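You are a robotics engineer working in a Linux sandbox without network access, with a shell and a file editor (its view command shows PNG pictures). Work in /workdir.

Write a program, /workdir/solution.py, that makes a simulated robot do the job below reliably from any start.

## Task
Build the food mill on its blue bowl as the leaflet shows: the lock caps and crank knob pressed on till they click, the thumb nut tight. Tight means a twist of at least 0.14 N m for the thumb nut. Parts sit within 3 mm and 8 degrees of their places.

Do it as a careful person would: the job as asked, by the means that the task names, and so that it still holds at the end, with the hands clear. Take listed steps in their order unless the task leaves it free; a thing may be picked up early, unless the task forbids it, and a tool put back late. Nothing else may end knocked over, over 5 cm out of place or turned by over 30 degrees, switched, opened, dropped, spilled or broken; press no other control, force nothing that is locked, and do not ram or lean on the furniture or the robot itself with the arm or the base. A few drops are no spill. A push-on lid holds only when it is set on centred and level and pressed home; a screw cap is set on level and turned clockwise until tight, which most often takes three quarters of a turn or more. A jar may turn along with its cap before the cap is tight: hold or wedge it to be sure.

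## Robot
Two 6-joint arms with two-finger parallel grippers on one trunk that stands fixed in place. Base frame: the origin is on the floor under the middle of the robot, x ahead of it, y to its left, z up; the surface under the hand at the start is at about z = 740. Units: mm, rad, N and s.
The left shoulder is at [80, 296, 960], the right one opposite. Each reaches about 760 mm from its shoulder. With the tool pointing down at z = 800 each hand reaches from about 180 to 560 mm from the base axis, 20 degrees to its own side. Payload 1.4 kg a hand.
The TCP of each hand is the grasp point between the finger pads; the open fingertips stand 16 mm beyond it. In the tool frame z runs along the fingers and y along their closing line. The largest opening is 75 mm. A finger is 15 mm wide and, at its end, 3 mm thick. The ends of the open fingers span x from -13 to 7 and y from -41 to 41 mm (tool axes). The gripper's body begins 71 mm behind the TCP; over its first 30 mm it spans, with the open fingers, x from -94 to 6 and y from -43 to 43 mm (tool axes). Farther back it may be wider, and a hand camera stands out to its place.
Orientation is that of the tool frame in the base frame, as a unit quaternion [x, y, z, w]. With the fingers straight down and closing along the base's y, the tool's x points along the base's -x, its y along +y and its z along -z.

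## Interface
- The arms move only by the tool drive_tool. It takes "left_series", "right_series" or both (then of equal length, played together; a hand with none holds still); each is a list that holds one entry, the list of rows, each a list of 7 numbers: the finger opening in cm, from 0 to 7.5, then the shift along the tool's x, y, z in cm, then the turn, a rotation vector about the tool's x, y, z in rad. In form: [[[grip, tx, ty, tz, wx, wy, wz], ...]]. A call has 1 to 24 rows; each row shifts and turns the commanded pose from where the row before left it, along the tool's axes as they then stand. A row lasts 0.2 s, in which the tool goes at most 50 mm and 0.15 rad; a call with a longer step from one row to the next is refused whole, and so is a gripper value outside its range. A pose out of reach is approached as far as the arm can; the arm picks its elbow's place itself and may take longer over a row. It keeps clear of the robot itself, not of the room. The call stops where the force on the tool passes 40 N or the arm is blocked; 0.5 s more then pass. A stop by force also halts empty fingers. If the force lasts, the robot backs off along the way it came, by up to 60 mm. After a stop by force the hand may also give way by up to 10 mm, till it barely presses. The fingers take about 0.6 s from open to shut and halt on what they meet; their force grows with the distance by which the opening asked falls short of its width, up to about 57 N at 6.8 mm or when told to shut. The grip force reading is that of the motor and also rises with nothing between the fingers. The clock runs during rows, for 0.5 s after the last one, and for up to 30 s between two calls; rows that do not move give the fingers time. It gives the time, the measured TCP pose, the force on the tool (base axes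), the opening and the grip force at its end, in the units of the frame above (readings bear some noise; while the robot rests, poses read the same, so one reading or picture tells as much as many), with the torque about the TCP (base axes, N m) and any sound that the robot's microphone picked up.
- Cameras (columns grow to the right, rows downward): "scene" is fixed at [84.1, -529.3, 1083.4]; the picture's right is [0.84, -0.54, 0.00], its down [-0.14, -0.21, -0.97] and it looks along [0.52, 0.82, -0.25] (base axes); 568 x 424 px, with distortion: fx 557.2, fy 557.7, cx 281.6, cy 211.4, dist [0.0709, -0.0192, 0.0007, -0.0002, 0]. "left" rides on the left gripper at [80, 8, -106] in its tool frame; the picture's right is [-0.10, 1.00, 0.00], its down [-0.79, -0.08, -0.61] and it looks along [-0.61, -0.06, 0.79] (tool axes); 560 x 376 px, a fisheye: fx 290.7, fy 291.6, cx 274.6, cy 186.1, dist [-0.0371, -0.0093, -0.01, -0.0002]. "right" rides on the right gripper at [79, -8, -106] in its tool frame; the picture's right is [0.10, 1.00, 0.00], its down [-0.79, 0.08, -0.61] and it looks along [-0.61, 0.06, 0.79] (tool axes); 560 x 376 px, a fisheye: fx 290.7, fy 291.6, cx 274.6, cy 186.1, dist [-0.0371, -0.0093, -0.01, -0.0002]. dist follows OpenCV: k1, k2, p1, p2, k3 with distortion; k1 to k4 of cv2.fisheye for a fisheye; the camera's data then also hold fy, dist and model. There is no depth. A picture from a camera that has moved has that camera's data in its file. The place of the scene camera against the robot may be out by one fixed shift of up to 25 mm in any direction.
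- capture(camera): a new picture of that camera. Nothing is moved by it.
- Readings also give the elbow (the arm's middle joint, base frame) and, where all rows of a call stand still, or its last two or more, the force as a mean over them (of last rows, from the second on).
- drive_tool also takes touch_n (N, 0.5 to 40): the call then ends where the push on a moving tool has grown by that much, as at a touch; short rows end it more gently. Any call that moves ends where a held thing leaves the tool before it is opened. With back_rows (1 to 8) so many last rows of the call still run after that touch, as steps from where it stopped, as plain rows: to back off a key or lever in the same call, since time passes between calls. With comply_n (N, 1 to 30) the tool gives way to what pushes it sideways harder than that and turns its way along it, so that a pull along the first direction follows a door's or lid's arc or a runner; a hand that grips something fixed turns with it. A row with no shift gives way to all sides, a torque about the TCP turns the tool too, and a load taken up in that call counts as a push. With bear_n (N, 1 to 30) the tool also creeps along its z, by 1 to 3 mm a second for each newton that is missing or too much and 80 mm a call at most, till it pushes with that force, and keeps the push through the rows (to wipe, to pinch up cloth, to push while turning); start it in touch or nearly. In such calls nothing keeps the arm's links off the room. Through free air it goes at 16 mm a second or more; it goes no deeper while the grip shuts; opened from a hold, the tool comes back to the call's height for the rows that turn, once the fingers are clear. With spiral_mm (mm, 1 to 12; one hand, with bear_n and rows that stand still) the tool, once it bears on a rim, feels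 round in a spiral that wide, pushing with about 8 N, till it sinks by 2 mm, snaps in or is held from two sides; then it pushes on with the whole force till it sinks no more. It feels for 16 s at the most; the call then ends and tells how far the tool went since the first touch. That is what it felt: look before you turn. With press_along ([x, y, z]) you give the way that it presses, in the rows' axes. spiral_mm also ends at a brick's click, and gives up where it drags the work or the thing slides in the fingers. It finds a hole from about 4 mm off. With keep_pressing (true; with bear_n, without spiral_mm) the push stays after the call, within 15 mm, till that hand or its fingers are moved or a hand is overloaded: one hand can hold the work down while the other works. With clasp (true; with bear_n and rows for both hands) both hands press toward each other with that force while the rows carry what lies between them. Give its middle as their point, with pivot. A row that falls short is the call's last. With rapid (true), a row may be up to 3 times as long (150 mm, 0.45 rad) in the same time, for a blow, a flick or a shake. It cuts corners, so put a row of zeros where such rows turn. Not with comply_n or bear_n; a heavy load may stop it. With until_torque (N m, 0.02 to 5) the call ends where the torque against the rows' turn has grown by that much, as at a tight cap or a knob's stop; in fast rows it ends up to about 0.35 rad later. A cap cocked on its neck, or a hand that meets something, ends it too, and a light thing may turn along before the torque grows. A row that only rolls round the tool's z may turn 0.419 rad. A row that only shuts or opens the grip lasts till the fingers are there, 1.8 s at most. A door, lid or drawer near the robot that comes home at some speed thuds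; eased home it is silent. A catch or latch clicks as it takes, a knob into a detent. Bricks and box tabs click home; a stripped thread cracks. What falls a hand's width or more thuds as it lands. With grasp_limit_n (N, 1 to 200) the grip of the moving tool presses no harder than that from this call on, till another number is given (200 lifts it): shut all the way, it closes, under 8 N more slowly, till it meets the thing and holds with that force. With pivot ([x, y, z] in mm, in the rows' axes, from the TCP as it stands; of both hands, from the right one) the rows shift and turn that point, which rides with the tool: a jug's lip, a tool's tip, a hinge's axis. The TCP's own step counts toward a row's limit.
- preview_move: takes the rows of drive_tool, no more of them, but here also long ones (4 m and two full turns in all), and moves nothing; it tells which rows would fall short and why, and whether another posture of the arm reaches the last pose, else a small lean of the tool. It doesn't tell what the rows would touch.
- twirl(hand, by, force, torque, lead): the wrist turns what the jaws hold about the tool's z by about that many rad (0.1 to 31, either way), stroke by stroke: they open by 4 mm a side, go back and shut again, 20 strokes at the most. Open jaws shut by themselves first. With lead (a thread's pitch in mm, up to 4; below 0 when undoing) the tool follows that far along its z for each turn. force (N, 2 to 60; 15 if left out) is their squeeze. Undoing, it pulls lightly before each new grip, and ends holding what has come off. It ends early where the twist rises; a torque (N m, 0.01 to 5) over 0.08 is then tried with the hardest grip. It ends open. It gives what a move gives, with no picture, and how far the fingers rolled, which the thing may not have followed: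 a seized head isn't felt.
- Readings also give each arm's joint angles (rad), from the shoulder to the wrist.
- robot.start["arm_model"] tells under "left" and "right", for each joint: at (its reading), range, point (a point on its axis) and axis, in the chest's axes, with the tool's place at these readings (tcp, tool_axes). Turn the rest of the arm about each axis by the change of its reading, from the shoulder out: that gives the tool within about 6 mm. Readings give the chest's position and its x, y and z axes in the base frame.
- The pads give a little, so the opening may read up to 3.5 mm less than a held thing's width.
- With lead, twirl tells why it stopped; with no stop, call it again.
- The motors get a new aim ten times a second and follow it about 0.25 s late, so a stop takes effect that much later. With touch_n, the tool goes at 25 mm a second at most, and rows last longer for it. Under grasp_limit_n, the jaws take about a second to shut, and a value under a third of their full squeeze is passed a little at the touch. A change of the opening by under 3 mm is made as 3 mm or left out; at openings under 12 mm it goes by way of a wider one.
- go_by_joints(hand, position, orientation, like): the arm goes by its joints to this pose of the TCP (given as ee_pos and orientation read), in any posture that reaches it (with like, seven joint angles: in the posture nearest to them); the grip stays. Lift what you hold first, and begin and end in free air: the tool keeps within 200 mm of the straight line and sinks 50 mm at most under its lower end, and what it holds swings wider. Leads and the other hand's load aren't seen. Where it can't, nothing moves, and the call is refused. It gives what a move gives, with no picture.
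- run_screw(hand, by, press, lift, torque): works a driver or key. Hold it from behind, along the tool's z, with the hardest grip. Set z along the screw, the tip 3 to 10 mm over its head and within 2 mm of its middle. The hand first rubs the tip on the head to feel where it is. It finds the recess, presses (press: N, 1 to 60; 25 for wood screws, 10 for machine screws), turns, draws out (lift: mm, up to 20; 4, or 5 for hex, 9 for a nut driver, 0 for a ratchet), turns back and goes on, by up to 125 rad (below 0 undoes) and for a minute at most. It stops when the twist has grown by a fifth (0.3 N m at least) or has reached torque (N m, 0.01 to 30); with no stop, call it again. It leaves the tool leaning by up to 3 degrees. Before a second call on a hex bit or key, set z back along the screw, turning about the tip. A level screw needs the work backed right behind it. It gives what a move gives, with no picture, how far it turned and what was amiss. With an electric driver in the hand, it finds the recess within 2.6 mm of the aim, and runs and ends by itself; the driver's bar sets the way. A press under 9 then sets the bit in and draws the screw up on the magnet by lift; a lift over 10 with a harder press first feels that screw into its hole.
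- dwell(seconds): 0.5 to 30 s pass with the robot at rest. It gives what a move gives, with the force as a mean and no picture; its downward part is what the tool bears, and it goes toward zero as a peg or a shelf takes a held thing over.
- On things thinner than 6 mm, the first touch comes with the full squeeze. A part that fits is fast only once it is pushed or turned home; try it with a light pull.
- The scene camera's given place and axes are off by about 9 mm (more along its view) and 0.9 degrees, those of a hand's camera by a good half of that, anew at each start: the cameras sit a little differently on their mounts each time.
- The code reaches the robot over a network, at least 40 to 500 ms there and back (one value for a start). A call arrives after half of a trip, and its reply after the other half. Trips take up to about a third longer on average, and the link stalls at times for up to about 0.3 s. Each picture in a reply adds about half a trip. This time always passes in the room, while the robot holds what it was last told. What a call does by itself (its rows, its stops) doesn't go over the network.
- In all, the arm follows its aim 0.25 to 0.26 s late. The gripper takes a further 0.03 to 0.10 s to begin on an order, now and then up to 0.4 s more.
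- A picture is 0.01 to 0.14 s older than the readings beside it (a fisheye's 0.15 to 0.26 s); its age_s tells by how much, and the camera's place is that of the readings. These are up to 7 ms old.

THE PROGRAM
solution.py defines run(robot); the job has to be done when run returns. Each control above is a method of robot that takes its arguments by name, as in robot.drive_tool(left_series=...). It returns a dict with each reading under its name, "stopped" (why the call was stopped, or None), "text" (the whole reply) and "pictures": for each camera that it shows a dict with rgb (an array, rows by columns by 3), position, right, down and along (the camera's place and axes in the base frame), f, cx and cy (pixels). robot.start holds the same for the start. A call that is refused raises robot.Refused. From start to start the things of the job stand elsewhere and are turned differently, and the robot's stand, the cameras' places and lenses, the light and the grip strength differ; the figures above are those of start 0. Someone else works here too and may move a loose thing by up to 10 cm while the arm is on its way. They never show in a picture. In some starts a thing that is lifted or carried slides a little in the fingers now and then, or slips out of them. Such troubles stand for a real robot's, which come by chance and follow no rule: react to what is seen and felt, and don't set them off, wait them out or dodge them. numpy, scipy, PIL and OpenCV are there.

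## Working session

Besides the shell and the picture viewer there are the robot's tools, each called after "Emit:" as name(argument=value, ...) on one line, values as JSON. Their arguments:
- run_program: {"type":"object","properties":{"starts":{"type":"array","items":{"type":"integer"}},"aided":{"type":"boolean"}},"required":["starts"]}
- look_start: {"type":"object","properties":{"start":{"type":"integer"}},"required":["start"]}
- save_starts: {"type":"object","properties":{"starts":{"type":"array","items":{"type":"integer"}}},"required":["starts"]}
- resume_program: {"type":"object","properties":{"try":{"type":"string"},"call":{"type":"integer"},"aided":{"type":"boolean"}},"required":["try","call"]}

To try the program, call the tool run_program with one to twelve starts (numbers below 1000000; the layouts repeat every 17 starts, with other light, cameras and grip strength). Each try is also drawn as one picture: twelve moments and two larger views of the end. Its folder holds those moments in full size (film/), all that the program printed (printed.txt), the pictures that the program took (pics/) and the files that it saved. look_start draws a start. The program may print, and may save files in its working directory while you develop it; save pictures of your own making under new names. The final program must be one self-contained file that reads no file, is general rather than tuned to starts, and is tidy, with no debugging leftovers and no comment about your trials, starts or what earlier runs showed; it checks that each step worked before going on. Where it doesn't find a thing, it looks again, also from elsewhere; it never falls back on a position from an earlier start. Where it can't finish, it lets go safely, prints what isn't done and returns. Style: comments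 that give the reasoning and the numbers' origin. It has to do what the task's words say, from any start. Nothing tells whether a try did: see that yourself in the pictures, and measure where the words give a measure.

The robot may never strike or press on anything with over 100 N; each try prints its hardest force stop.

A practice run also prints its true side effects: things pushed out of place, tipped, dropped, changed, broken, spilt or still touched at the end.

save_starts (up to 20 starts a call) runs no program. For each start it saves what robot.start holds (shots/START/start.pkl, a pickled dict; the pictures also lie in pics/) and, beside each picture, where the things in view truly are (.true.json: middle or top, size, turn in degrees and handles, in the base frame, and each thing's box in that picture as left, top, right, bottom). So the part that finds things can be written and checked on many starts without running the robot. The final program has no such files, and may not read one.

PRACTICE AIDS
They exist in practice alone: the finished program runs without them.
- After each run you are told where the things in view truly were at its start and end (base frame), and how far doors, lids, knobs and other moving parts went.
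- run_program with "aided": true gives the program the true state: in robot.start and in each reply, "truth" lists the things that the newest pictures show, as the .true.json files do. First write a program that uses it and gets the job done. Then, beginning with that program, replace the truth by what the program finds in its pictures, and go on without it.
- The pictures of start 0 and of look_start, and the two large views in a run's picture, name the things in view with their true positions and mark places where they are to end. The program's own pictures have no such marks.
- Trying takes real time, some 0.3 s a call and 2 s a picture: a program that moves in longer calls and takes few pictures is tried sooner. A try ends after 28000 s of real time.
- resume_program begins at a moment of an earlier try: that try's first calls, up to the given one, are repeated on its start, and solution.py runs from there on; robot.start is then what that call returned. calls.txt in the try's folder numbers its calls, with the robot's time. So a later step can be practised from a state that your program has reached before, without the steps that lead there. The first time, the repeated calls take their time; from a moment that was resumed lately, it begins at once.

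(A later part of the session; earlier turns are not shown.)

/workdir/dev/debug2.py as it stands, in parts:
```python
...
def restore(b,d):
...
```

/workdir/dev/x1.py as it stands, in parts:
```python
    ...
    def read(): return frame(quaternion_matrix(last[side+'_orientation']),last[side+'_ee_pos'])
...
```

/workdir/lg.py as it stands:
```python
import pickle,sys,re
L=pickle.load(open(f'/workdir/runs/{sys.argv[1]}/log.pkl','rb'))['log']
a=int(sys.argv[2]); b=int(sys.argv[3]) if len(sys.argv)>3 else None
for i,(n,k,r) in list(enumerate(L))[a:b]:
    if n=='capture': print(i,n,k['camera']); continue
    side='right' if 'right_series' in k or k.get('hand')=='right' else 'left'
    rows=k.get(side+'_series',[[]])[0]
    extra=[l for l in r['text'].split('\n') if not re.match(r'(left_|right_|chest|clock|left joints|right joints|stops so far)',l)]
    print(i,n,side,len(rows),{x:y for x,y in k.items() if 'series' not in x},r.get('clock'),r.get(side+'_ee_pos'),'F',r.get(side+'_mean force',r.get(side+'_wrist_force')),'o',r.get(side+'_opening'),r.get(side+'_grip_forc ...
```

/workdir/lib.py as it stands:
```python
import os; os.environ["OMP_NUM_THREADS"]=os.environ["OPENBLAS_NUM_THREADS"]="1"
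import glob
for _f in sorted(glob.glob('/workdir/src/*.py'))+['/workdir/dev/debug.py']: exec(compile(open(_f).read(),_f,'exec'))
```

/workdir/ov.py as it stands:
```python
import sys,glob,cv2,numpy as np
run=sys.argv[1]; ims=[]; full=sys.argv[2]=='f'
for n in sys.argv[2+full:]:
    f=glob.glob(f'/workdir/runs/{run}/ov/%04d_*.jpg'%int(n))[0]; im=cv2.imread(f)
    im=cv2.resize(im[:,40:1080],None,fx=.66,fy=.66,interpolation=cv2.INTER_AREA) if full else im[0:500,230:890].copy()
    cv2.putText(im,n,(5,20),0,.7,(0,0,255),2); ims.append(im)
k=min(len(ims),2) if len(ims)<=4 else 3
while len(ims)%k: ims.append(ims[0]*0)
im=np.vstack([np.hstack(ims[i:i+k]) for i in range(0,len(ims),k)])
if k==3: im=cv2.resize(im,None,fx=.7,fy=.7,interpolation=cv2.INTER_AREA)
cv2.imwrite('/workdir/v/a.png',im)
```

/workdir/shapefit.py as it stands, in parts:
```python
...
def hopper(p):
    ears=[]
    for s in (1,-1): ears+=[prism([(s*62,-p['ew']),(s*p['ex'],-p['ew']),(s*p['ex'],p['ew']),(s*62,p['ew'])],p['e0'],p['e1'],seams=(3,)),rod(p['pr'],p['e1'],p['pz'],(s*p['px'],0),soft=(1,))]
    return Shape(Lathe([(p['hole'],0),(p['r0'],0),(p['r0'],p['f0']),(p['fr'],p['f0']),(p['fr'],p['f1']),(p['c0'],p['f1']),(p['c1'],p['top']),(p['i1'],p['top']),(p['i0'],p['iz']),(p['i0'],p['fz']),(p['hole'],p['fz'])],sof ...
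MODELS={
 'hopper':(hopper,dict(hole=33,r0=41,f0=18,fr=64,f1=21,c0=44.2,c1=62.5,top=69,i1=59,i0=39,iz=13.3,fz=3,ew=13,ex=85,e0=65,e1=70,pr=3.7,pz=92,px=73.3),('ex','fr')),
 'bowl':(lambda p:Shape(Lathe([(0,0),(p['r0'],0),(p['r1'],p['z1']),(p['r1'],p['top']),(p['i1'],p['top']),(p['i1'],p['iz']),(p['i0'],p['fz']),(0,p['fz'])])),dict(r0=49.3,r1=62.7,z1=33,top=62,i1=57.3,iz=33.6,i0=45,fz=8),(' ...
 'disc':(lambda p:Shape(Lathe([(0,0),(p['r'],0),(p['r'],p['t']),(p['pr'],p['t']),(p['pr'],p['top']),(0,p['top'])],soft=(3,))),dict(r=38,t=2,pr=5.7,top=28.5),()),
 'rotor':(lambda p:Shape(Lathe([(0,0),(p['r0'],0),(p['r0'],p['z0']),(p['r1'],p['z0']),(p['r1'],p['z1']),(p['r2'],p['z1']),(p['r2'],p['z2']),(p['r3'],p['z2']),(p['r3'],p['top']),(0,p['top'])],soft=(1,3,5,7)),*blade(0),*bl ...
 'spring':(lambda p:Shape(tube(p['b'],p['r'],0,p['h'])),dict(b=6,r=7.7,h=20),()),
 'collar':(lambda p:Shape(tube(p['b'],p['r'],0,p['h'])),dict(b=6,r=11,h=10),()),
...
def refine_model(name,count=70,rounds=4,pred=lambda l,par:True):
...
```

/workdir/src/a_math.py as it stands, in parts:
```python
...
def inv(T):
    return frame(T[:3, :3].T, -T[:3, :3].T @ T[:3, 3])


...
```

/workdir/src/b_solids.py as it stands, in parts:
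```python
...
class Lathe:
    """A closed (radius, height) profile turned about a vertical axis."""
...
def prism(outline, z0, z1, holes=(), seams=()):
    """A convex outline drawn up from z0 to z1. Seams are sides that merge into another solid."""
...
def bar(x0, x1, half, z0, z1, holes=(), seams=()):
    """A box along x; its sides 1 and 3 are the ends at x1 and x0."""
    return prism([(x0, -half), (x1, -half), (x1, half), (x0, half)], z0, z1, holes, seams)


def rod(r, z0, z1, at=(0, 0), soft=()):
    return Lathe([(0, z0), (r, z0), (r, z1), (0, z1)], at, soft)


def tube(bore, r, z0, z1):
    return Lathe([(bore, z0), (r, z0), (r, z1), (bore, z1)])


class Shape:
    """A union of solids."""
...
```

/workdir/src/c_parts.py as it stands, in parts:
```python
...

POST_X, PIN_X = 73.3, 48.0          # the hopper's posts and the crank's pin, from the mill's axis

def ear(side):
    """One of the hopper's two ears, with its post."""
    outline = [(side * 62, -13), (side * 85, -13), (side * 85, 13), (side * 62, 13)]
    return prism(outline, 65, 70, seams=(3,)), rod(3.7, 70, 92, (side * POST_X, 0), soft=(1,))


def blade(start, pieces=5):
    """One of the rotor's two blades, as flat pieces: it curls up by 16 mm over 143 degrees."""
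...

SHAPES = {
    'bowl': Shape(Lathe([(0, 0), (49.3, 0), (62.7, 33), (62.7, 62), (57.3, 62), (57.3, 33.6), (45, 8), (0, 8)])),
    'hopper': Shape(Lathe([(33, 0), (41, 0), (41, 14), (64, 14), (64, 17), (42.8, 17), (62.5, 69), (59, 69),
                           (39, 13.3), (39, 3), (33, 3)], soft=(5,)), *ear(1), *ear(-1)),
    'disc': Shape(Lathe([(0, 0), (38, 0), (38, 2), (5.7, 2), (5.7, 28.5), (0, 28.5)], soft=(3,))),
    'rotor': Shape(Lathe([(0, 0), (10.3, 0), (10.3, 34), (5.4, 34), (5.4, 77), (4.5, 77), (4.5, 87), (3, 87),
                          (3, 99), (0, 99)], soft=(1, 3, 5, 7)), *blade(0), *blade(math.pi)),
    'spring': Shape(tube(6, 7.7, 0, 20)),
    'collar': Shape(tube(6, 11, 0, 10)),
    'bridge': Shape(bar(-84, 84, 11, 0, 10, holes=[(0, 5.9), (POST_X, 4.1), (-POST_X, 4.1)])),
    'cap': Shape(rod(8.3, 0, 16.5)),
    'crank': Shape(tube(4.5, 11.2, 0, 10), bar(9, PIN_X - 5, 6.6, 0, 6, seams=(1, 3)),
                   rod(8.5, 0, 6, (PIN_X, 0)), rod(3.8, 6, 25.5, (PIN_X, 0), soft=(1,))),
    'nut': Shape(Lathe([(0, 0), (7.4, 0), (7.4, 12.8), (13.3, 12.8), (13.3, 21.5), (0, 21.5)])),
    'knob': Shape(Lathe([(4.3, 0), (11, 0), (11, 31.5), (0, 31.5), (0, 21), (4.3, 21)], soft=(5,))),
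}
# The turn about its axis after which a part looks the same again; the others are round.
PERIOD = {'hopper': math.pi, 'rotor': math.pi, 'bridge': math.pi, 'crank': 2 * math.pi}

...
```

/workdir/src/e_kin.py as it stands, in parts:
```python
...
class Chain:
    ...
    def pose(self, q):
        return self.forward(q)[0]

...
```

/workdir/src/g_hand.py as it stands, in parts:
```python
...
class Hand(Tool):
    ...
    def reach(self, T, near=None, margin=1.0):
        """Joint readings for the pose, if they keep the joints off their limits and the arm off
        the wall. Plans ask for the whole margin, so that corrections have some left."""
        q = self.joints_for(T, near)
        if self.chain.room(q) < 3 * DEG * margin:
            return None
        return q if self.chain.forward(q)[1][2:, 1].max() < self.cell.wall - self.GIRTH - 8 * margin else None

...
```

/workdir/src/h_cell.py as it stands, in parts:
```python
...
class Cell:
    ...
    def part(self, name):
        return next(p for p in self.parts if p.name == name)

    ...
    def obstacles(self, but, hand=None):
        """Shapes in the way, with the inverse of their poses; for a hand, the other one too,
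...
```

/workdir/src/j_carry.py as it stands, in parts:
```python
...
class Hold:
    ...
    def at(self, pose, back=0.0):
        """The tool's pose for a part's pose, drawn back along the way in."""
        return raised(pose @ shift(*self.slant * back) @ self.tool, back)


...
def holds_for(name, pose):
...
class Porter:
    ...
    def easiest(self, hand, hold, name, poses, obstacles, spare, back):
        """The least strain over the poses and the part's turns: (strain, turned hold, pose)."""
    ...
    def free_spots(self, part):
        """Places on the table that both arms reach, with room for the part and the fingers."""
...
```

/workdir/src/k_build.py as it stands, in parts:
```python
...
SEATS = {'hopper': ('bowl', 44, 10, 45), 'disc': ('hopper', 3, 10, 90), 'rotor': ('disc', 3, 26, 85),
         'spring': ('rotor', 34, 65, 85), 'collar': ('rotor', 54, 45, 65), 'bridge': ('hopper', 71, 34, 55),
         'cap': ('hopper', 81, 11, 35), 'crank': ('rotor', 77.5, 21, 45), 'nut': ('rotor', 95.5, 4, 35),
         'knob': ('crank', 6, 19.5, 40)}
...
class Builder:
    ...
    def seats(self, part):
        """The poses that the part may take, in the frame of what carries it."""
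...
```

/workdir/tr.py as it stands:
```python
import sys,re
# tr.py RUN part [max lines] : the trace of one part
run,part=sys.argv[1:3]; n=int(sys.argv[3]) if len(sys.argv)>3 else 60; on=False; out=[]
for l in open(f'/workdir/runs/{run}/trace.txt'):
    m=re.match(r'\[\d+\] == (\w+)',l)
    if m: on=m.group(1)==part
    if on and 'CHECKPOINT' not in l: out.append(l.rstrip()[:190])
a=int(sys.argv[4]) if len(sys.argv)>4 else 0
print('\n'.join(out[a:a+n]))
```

View /workdir/v/a.png

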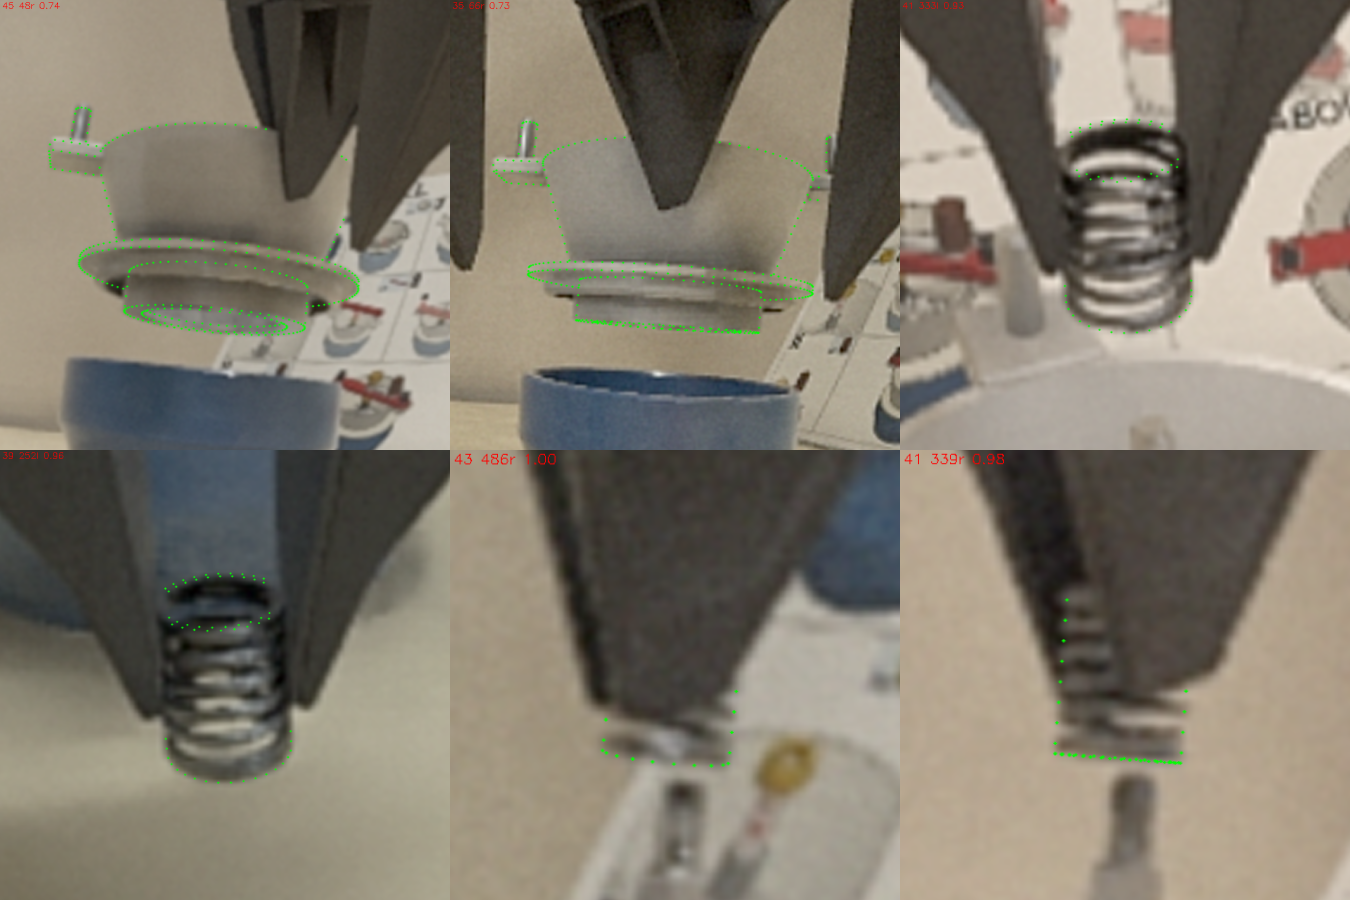

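```bash
cd /workdir; python - <<'EOF'
s=open('shapefit.py').read()
s=s.replace("(p['r0'],p['f0']),(p['fr'],p['f0'])","(p['r0'],p['f0']),(p['s1']-2.5,p['f0']),(p['s1']-2.5,p['sz']),(p['s1'],p['sz']),(p['s1'],p['f0']),(p['fr'],p['f0'])").replace("soft=(5,)),*ears)","soft=(2,3,4,6,9)),*ears)")
s=s.replace("dict(hole=33,r0=41,f0=18,fr=64,f1=21,c0=44.2,c1=62.5,top=69,i1=59,i0=39,iz=13.3,fz=3,ew=13,ex=85,e0=65,e1=70,pr=3.7,pz=92,px=73.3),('ex','fr')","dict(hole=32,r0=41,s1=56.5,sz=12,f0=18,fr=64,f1=21,c0=43.8,c1=62.5,top=69,i1=59,i0=38.8,iz=12,fz=3,ew=13,ex=85,e0=64,e1=70,pr=4,pz=92.2,px=73),('px',)")
s=s.replace("lambda p:Shape(tube(p['b'],p['r'],0,p['h'])),dict(b=6,r=7.7,h=20)","lambda p:Shape(Lathe([(6,0),(p['r'],0),(p['r'],p['h']),(6,p['h'])],soft=(0,3))),dict(r=7.6,h=20)")
open('shapefit.py','w').write(s)
EOF
cat > t44.py <<'EOF'
from shapefit import *
SHAPES['hopper']=hopper(MODELS['hopper'][1])
if sys.argv[1]=='a':
    refine_model('hopper',40,3,lambda l,par:l['side']=='right' and par=='hand'); refine_model('hopper',60,3,lambda l,par:par is None)
else:
    refine_model('spring',60,3); refine_model('bowl',50,3,lambda l,par:[p for p in l['parts'] if p[0]=='hopper'][0][3]!='bowl')
EOF
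(timeout 400 python t44.py a > /tmp/a.txt 2>&1 & timeout 400 python t44.py b > /tmp/b.txt 2>&1; wait); cat /tmp/a.txt /tmp/b.txt
```

```text
hopper 28 match 0.80 -> 0.83 hole 32.05(+0.1~0.4) r0 42.17(+1.2~0.1) s1 55.94(-0.6~0.1) sz 10.69(-1.3~0.1) f0 18.13(+0.1~0.1) fr 64.01(+0.0~0.1) f1 21.19(+0.2~0.1) c0 43.60(-0.2~0.1) c1 62.82(+0.3~0.1) top 69.56(+0.6~0.1) i1 59.00(+0.0~2.0) i0 38.80(+0.0~2.0) iz 12.00(+0.0~2.0) fz 3.47(+0.5~0.3) ew 15.62(+2.6~0.2) ex 85.62(+0.6~0.1) e0 64.47(+0.5~0.1) e1 69.85(-0.1~0.1) pr 3.19(-0.8~0.1) pz 92.53(+0.3~0.1)
hopper 19 match 0.85 -> 0.86 hole 31.82(-0.2~0.1) r0 41.00(+0.0~2.0) s1 56.50(+0.0~2.0) sz 12.00(+0.0~2.0) f0 19.25(+1.2~0.2) fr 64.45(+0.5~0.1) f1 19.51(-1.5~0.2) c0 42.94(-0.9~0.1) c1 62.47(-0.0~0.0) top 69.21(+0.2~0.1) i1 58.98(-0.0~0.0) i0 38.64(-0.2~0.1) iz 11.98(-0.0~0.2) fz 3.46(+0.5~0.1) ew 12.87(-0.1~0.1) ex 85.06(+0.1~0.1) e0 64.48(+0.5~0.2) e1 70.10(+0.1~0.1) pr 4.03(+0.0~0.0) pz 92.26(+0.1~0.1)
spring 59 match 0.86 -> 0.85 r 7.57(-0.0~0.0) h 19.72(-0.3~0.0)
bowl 26 match 0.80 -> 0.81 r0 47.68(-1.6~0.1) r1 62.74(+0.0~0.1) z1 33.22(+0.2~0.0) i1 57.69(+0.4~0.1) iz 33.81(+0.2~0.1) i0 45.03(+0.0~0.1) fz 9.23(+1.2~0.2)
```

```bash
cd /workdir; head -3 runs/028_start35/trace.txt; python tr.py 028_start35 crank 14 | cut -c1-150; python tr.py 028_start37 rotor 14 | cut -c1-150;  python tr.py 028_start37 bridge 6 | cut -c1-150; head -1 runs/028_start37/trace.txt; python tr.py 028_start42 collar 14| cut -c1-150; python tr.py 028_start39 knob 14| cut -c1-150; python tr.py 028_start39 collar 8| cut -c1-150;  python tr.py 028_start41 cap 300| grep -m1 -B8 "out of reach"| cut -c1-350; for s in 34 35 36 37 38 39 40 41 42 43 44 45; do head -1 runs/028_start$s/trace.txt; done
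```

```text
[43] survey front 300 wall 492 missing ['crank']
[43] == hopper
[43] CHECKPOINT 1_43 call 75 cpu 23 clock [80.6]
[841] == crank
[841] SEARCH crank
[863]  find False crank est [22.7  0.  12.8] y0 t0.0 z0.0 true [360 448 753] y-118 t0 z740
[881]  find False crank est [22.7  0.  12.8] y0 t0.0 z0.0 true [360 448 753] y-118 t0 z740
[881] WITHDRAW left None
[884] WITHDRAW right None
[887] == crank
[887] SEARCH crank
[911]  find True crank est [363.7 450.6 752.7] y-119 t0.0 z740.0 true [360 448 753] y-118 t0 z740
[911] WITHDRAW left None
[914] WITHDRAW right None
[917] == crank
[920]   look l cra:0.83
[920] WITHDRAW left None
[330] == rotor
[330] SEARCH rotor
[352]  find False rotor est [ 0.   0.  49.5] y0 t0.0 z0.0 true [474 130 790] y-76 t0 z740
[367]  find False rotor est [ 0.   0.  49.5] y0 t0.0 z0.0 true [474 130 790] y-76 t0 z740
[367] WITHDRAW left None
[370] WITHDRAW right None
[373] == rotor
[373] SEARCH rotor
[393]  find False rotor est [ 0.   0.  49.5] y0 t0.0 z0.0 true [474 130 790] y-76 t0 z740
[411]  find True rotor est [472.9 129.7 789.4] y105 t0.0 z739.9 true [474 130 790] y-76 t0 z740
[412]  pick left pitch 22 rotor est [472.9 129.7 789.4] y105 t0.0 z739.9 true [474 130 790] y-76 t0 z740
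[414]   look l bow:0.43! hop:0.73 bri:0.90 rot:0.76
[416]   look l bow:0.70 hop:0.72 bri:0.89 rot:0.79
[422]   look l bow:0.52! hop:0.72 bri:0.89 rot:0.76
[620] == bridge
[623]   look r kno:0.84 nut:0.81 bri:0.87
[623] WITHDRAW left None
[626] WITHDRAW right None
[629] == bridge
[633]   look r kno:0.90 nut:0.89 bri:0.85
[36] survey front 372 wall 492 missing ['rotor', 'cap']
[475] == collar
[478]   look r bri:0.99 col:0.81
[479]  pick left pitch 22 collar est [ 297.9 -195.1  745.5] y2 t0.0 z740.5 true [ 301 -192  745] y59 t0 z740
[479] WITHDRAW left None
[482] WITHDRAW right None
[485] == collar
[488]   look r bri:0.95 col:0.82
[489]  pick left pitch 22 collar est [ 298.3 -194.6  745.5] y2 t0.0 z740.5 true [ 301 -192  745] y59 t0 z740
[489] WITHDRAW left None
[492] WITHDRAW right None
[495] == collar
[498]   look r bri:0.97 col:0.84
[499]  pick left pitch 22 collar est [ 298.4 -194.6  745.5] y2 t0.0 z740.5 true [ 301 -192  745] y59 t0 z740
[499] WITHDRAW left None
[1196] == knob
[1199]   look l bow:0.67 hop:0.75 bri:0.66 kno:0.94
[1202]   look l bow:0.83 kno:0.97
[1202]  pick left pitch 22 knob est [331.4  71.3 751. ] y105 t90.2 z751.0 true [334  78 751] y106 t88 z739
[1205]   look l kno:0.94
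[1207]   look l kno:0.82
[1217]   look l kno:0.92
[1217]  picked left open 21.1 slid [ 1.2  0.1  1.3 -0.  -3.9  0. ]
[1217] WITHDRAW left knob
[1221]   look l kno:0.90
[1222]   hover miss [0.8 0.8 0.5] F [-1.53  2.95  0.92]
[1225]  lower knob -> 3.5 at [0.4 2.3 1.7] F [-0.88  1.52  6.86]
[1230]   look l kno:0.95
[1230] WITHDRAW right None
[348] == collar
[351]   look l cra:0.89 col:0.81
[351]  pick left pitch 22 collar est [323.8 349.7 744.9] y-2 t0.0 z739.9 true [324 353 745] y41 t0 z740
[353]   look l bow:0.68 hop:0.79 cra:0.80 col:0.05!
[353] WITHDRAW left None
[356] WITHDRAW right None
[359] == collar
[362]   look l hop:0.84 cra:0.89 col:0.01!
[611]  pressed [[2.77, 0.24, 23.75], [6.39, 0.13, 26.49], [4.28, 0.18, 29.62], [-3.25, 0.35, -0.74]]
[615]   look l bow:0.00! bri:0.98 hop:0.93 cap:0.80
[617]   look r bow:0.16! bri:0.93 cra:0.88 hop:0.73 cap:0.96
[617]  left cap est [560.6 226.7 873.1] y34 t0.3 z864.9 true [560 230 873] y73 t0 z865 | hopper est [487.1 222.3 830.3] y3 t0.2 z784.3 true [487 225 830] y4 t0 z784
[617] == cap
[620]   look l bow:0.70 hop:0.89 bri:0.91 nut:0.95 cap:0.82
[620]  pick left pitch 22 cap est [259.2 105.5 748.3] y-2 t0.0 z740.1 true [262 109 748] y75 t0 z740
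[622]   look l bow:0.63 cap:0.77
[623]   !! ["left hand out of reach, approached as far as the arm can: row 2 (row 2: the arm would meet the robot's body; short by 16.0 mm and 0.0 rad)"]
[24] survey front 262 wall 598 missing []
[43] survey front 300 wall 492 missing ['crank']
[27] survey front 300 wall 492 missing []
[36] survey front 372 wall 492 missing ['rotor', 'cap']
[28] survey front 338 wall 530 missing []
[22] survey front 305 wall 495 missing []
[21] survey front 300 wall 495 missing []
[20] survey front 230 wall 562 missing []
[37] survey front 268 wall 455 missing ['crank']
[37] survey front 232 wall 418 missing ['crank']
[24] survey front 230 wall 420 missing []
[22] survey front 302 wall 492 missing []
```

```bash
cd /workdir; python - <<'EOF'
def sub(f,a,b):
    s=open('src/'+f).read(); assert s.count(a)==1,(f,a,s.count(a)); open('src/'+f,'w').write(s.replace(a,b))
s=open('src/c_parts.py').read()
i=s.index("SHAPES = {"); j=s.index("# The turn about its axis after")
s=s[:i]+'''SHAPES = {
    'bowl': Shape(Lathe([(0, 0), (48, 0), (62.8, 33.3), (62.8, 62), (57.6, 62), (57.6, 33.7), (45, 9), (0, 9)])),
    'hopper': Shape(Lathe([(32, 0), (42, 0), (42, 18), (53.5, 18), (53.5, 11), (56, 11), (56, 18), (64, 18), (64, 21),
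                           (43.5, 21), (62.5, 69.1), (59, 69.1), (38.7, 12), (38.7, 3), (32, 3)], soft=(2, 3, 4, 6, 9)),
                    *ear(1), *ear(-1)),
    'disc': Shape(Lathe([(0, 0), (38, 0), (38, 2.4), (5.9, 2.4), (5.9, 28.5), (0, 28.5)], soft=(3,))),
    'rotor': Shape(Lathe([(0, 0), (10.5, 0), (10.5, 34), (5.5, 34), (5.5, 78), (4.5, 78), (4.5, 87.5), (2.9, 87.5),
                          (2.9, 99), (0, 99)], soft=(1, 3, 5, 7)), *blade(0), *blade(math.pi)),
    'spring': Shape(Lathe([(6, 0), (7.6, 0), (7.6, 19.8), (6, 19.8)], soft=(0, 3))),
    'collar': Shape(tube(6.5, 10.9, 0, 10)),
    'bridge': Shape(bar(-84.3, 84.3, 11, 0, 10.1, holes=[(0, 6.2), (POST_X, 4.5), (-POST_X, 4.5)])),
    'cap': Shape(rod(8.25, 0, 16.4)),
    'crank': Shape(tube(4.8, 10.9, 0, 10), bar(9, PIN_X - 5, 6.9, 0, 6.2, seams=(1, 3)),
                   rod(8.9, 0, 6.3, (PIN_X, 0)), rod(4, 6.3, 26, (PIN_X, 0), soft=(1,))),
    'nut': Shape(Lathe([(0, 0), (7.4, 0), (7.4, 13.3), (13.4, 13.3), (13.4, 21.6), (0, 21.6)])),
    'knob': Shape(Lathe([(5.2, 0), (11, 0), (11, 31.3), (0, 31.3), (0, 21), (5.2, 21)], soft=(5,))),
}
'''+s[j:]
s=s.replace("POST_X, PIN_X = 73.3, 48.0","POST_X, PIN_X = 73.0, 48.0").replace("prism(outline, 65, 70, seams=(3,)), rod(3.7, 70, 92,","prism(outline, 64.3, 70, seams=(3,)), rod(4, 70, 92.2,")
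open('src/c_parts.py','w').write(s)
EOF
cat > ck.py <<'EOF'
from lib import *
exec(compile(open('/workdir/dev/debug2.py').read(),'debug2','exec'),globals())
class Dummy:
    class Refused(Exception): pass
    def __init__(s,start): s.start=start
    def preview_move(s,**k): return dict(text='every row')
def load(run,name):
    f=sorted(glob.glob(f'/workdir/runs/{run}/ck_{name}*.pkl'))[-1]; d=pickle.load(open(f,'rb')); b=Builder(Dummy(d['start'])); restore(b,d); return b
def goals(b,part): c=b.cell.part(SEATS[part.name][0]); return [c.pose@s for s in b.seats(part)]
EOF
cat > t45.py <<'EOF'
from ck import *
for run,name in(('028_start35','crank'),('028_start37','bridge'),('028_start39','knob')):
    b=load(run,'end'); P=b.porter; c=b.cell; p=c.part(name); G=goals(b,p); rise=SEATS[name][3]; print(run,name,p.pose[:3,3],'wall',c.wall,'front',c.front,'spots',len(P.free_spots(p)))
    for h in c.hands:
      others=c.obstacles(p); out=[]
      for hold in holds_for(name,p.pose):
        a=P.easiest(h,hold,name,[p.pose],others+[(p.shape,inv(p.pose))],20,45)[0]; g=P.easiest(h,hold,name,G,others,8,rise)[0] if h is c.left else 0
        T=hold.at(p.pose); out.append('%.0f/%.0f%s'%(a,g,'' if h.reach(T) is not None else 'u'))
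      print(' ',h.side,' '.join(out))
EOF
timeout 300 python t45.py
```

```text
028_start35 crank [372.97 471.35 740.11] wall 492.5 front 300.0 spots 70
  left inf/4u inf/4u inf/4u inf/4u inf/4u inf/4u inf/4u inf/4u inf/4u inf/4 inf/4u inf/4 inf/4u inf/5u inf/4u inf/4u inf/4u inf/5u inf/4u inf/4u inf/4u inf/4 inf/4 inf/4 inf/4u inf/4u inf/4u inf/4 inf/4 inf/4 inf/infu inf/infu inf/infu inf/infu inf/infu inf/infu
  right inf/0u inf/0u inf/0u inf/0u inf/0u inf/0u inf/0u inf/0u inf/0u inf/0u inf/0u inf/0u inf/0u inf/0u inf/0u inf/0u inf/0u inf/0u inf/0u inf/0u inf/0u inf/0u inf/0u inf/0u inf/0u inf/0u inf/0u inf/0u inf/0u inf/0u inf/0u inf/0u inf/0u inf/0u inf/0u inf/0u
028_start37 bridge [ 441.61 -103.31  740.87] wall 492.5 front 372.5 spots 0
  left inf/4u inf/4u inf/4u inf/4u inf/5u inf/infu
  right 2/0 2/0 2/0 2/0 2/0 1/0
028_start39 knob [328.24  95.35 751.23] wall 495.0 front 305.0 spots 138
  left 4/5 inf/infu 2/4 inf/infu 2/4 inf/infu 2/3 inf/infu 2/inf inf/infu 2/inf inf/infu 2/inf inf/infu
  right inf/0u inf/0u inf/0u inf/0u inf/0u inf/0u inf/0u inf/0u inf/0u inf/0u inf/0u inf/0u inf/0u inf/0u
```

```bash
cd /workdir; python tr.py 028_start39 crank 200 | grep -v "look\|hover\|seen at" | cut -c1-200;  python tr.py 028_start36 disc 200 | grep -v "look\|hover\|seen at" | cut -c1-200 | head -20; for s in 40 43; do python tr.py 028_start$s spring 400 | grep -A12 "WITHDRAW left spring" | cut -c1-200 | head -14; done
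```

```text
[628] == crank
[631]  pick left pitch 22 crank est [350.2 278.4 752.6] y43 t0.2 z739.9 true [350 283 753] y42 t0 z740
[639]   !! ['stopped in row 4 (left hand): the held thing left the tool; the commanded pose is now the measured one']
[639] WITHDRAW left crank
[642] WITHDRAW right None
[645] == crank
[648] SEARCH crank
[654]  find True crank est [353.7 273.  752.8] y43 t0.0 z740.0 true [357 279 753] y43 t0 z740
[654]  pick left pitch 22 crank est [353.7 273.  752.8] y43 t0.0 z740.0 true [357 279 753] y43 t0 z740
[664]   !! ['stopped in row 4 (left hand): the held thing left the tool; the commanded pose is now the measured one']
[664] WITHDRAW left crank
[667] WITHDRAW right None
[670] == crank
[674] SEARCH crank
[682]  find True crank est [358.  266.9 752.8] y50 t0.1 z740.0 true [360 274 753] y51 t0 z740
[682]  pick left pitch 22 crank est [358.  266.9 752.8] y50 t0.1 z740.0 true [360 274 753] y51 t0 z740
[697]  picked left open 21.5 slid [-2.   0.   1.3 -0.1  1.9  0.3]
[700]   SURPRISE l rotor
[703]   SURPRISE r bowl
[703]   SURPRISE r hopper
[705]   SURPRISE l rotor
[707]   SURPRISE r bowl
[707]   SURPRISE r hopper
[714]   SURPRISE l rotor
[716]   SURPRISE r bowl
[716]   SURPRISE r hopper
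[723]   SURPRISE l rotor
[732]   SURPRISE l rotor
[734]   SURPRISE r bowl
[734]   SURPRISE r hopper
[748]  lower crank -> 2.5 at [ 0.5 -1.   0.5] F [-0.82 -0.56  7.09]
[751]   SURPRISE l rotor
[753]   SURPRISE r bowl
[753]   SURPRISE r hopper
[776]   SURPRISE l rotor
[787]  lower crank -> 3.1 at [-0.6  0.9  0.7] F [ 1.5  -1.19  7.11]
[789]   SURPRISE l rotor
[791]   SURPRISE r crank
[798]   SURPRISE l bridge
[798]   SURPRISE l rotor
[819]   SURPRISE r bowl
[819]   SURPRISE r hopper
[827]  lower crank -> 1.2 at [-1.3 -0.4 -0.2] F [-4.87 -0.89  5.83]
[831]   SURPRISE l rotor
[833]  left crank est [565.4 170.  879.2] y14 t7.3 z869.5 true [564 172 879] y14 t8 z861 | hopper est [540.8 162.7 830.3] y-17 t0.2 z784.3 true [540 166 830] y162 t0 z784
[118] == disc
[121]  pick right pitch 38 disc est [ 653.1 -120.3  753.9] y-4 t0.6 z739.7 true [ 653 -117  754] y-83 t0 z740
[132]  picked right open 10.6 slid [-0.9 -0.5  0.5 -0.2  0.2 -0. ]
[137]  lower disc -> 2.6 at [0.8 0.6 0.5] F [-3.18 -2.47  7.44]
[143]  pick left pitch 22 disc est [382.7  61.6 754.4] y15 t0.0 z740.1 true [382  63 754] y-60 t0 z740
[152]  picked left open 10.6 slid [ 1.  -0.9 -0.8 -1.9 -1.9  0. ]
[153]   !! ['stopped in row 6 (left hand): the held thing left the tool; the commanded pose is now the measured one']
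[153] WITHDRAW left disc
[156] WITHDRAW right None
[159] == disc
[162]   SURPRISE l bowl
[162] SEARCH disc
[171]  find True disc est [392.4  49.9 754.1] y-2 t0.2 z739.9 true [393  53 754] y-56 t0 z740
[172]  pick left pitch 22 disc est [392.4  49.9 754.1] y-2 t0.2 z739.9 true [393  53 754] y-56 t0 z740
[184]  picked left open 10.6 slid [-0.4  0.1 -0.7 -1.  -1.2 -0. ]
[189]   SURPRISE r disc
[230]  lower disc -> 2.2 at [-0.6 -0.5  0.5] F [ 2.01 -0.65  5.67]
[236] WITHDRAW left None
[239] WITHDRAW right None
[242] == disc
[910] WITHDRAW left spring
[914]   look l bow:0.00! hop:0.17! spr:0.88
[920]   hover miss [-5.7  1.4 -3. ] F [-4.75  1.82  0.05]
[921]  lower spring -> 5.7 at [-0.5 -0.4  4.4] F [-7.66  2.93  4.22]
[925]   SURPRISE l spring
[925]   look l bow:0.46! hop:0.74 spr:0.63
[925] WITHDRAW right None
[928] == spring
[931]   look l hop:0.78 bri:0.94 bow:0.56 spr:0.50
[931] SEARCH spring
[938]  find False spring est [524.  159.4 828.4] y-19 t0.5 z818.4 true [513 172 802] y111 t0 z792
[958]  find False spring est [524.  159.4 828.4] y-19 t0.5 z818.4 true [513 172 802] y111 t0 z792
[975]  find False spring est [524.  159.4 828.4] y-19 t0.5 z818.4 true [513 172 802] y111 t0 z792
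[663] WITHDRAW left spring
[667]   look l bow:0.49! hop:0.73 spr:0.76
[673]   hover miss [-1.8  1.8 -0.7] F [0.02 0.89 3.1 ]
[675]  lower spring -> 3.9 at [-2.8  2.2  2.1] F [-3.13  2.76  8.92]
[680]   look l bow:0.30! hop:0.74 spr:0.47
[680] WITHDRAW right None
[683] == spring
[687]   look l hop:0.72 bow:0.55 spr:0.63
[687]  pick left pitch 21 spring est [478.8  76.6 833.3] y12 t0.8 z823.3 true [473  94 800] y-120 t90 z789
[690]   look l bow:0.53! hop:0.76 spr:0.35!
[690] WITHDRAW left None
[693] WITHDRAW right None
[696] == spring
```

```bash
cd /workdir; python lg.py 028_start39 632 640 | cut -c1-170; python lg.py 028_start39 660 665 | cut -c1-170;  python lg.py 028_start39 692 697 | cut -c1-170; ls runs/028_start39/ov | awk -F_ '$1>630 && $1<710' | tr '\n' ' '; python ov.py 028_start39 635 658 688 697
```

```text
632 capture left
633 drive_tool left 4 {} 624.6 [327.4, 263.6, 770.5] F [0.07, 0.62, 1.09] o 46.6 0.1 
634 capture left
635 drive_tool left 4 {} 626.1 [326.8, 263.4, 757.9] F [-0.11, 0.45, 1.19] o 46.6 0.0 
636 drive_tool left 1 {'grasp_limit_n': 200} 627.2 [326.9, 263.3, 757.9] F [-0.35, 0.58, 0.66] o 21.5 49.7 
637 drive_tool left 1 {} 628.0 [326.9, 263.3, 757.9] F [-0.1, 0.01, 0.69] o 21.5 49.6 
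638 drive_tool left 4 {} 629.2 [329.4, 262.7, 791.4] F [0.52, 0.16, -0.74] o 0.0 38.5 ['stopped in row 4 (left hand): the held thing left the tool; the commanded pose is 
639 drive_tool left 1 {} 630.2 [328.9, 262.7, 791.2] F [0.67, -0.13, -0.59] o 11.8 0.0 
660 drive_tool left 3 {} 655.0 [333.3, 259.0, 757.7] F [0.32, 0.24, 1.19] o 47.0 0.1 
661 drive_tool left 1 {'grasp_limit_n': 200} 656.5 [333.0, 259.0, 757.7] F [0.86, 0.11, 1.67] o 21.5 50.0 
662 drive_tool left 1 {} 657.2 [333.0, 259.0, 757.7] F [0.68, 0.08, 2.37] o 21.5 50.3 
663 drive_tool left 4 {} 658.4 [335.7, 259.1, 790.4] F [-0.04, 0.13, -0.93] o 0.0 38.2 ['stopped in row 4 (left hand): the held thing left the tool; the commanded pose is
664 drive_tool left 1 {} 659.4 [335.1, 259.3, 790.1] F [-0.15, -0.02, -0.27] o 11.8 0.1 
692 drive_tool left 1 {'grasp_limit_n': 200} 689.6 [340.0, 249.2, 757.5] F [-1.57, 1.07, 1.61] o 21.5 50.1 
693 drive_tool left 1 {} 690.3 [340.0, 249.1, 757.5] F [-1.99, 1.15, 2.13] o 21.5 49.8 
694 drive_tool left 4 {} 691.7 [338.2, 248.1, 791.2] F [-0.23, 0.15, -1.84] o 21.5 49.8 
695 capture left
696 capture left
0631_left.jpg 0633_left.jpg 0635_left.jpg 0648_left.jpg 0657_left.jpg 0659_left.jpg 0674_left.jpg 0685_left.jpg 0687_left.jpg 0697_left.jpg 0700_left.jpg 0703_right.jpg 0705_left.jpg 0707_right.jpg Traceback (most recent call last):
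  File "/workdir/ov.py", line 4, in <module>
    f=glob.glob(f'/workdir/runs/{run}/ov/%04d_*.jpg'%int(n))[0]; im=cv2.imread(f)
      ~~~~~~~~~~~~~~~~~~~~~~~~~~~~~~~~~~~~~~~~~~~~~~~~~~~~~~^^^
IndexError: list index out of range
```

```bash
cd /workdir; python ov.py 028_start39 635 659 697 700; python - <<'EOF'
import cv2,numpy as np
a=cv2.imread('/workdir/v/a.png'); cv2.imwrite('/workdir/v/a.png',a)
EOF
```

```text
(no output)
```

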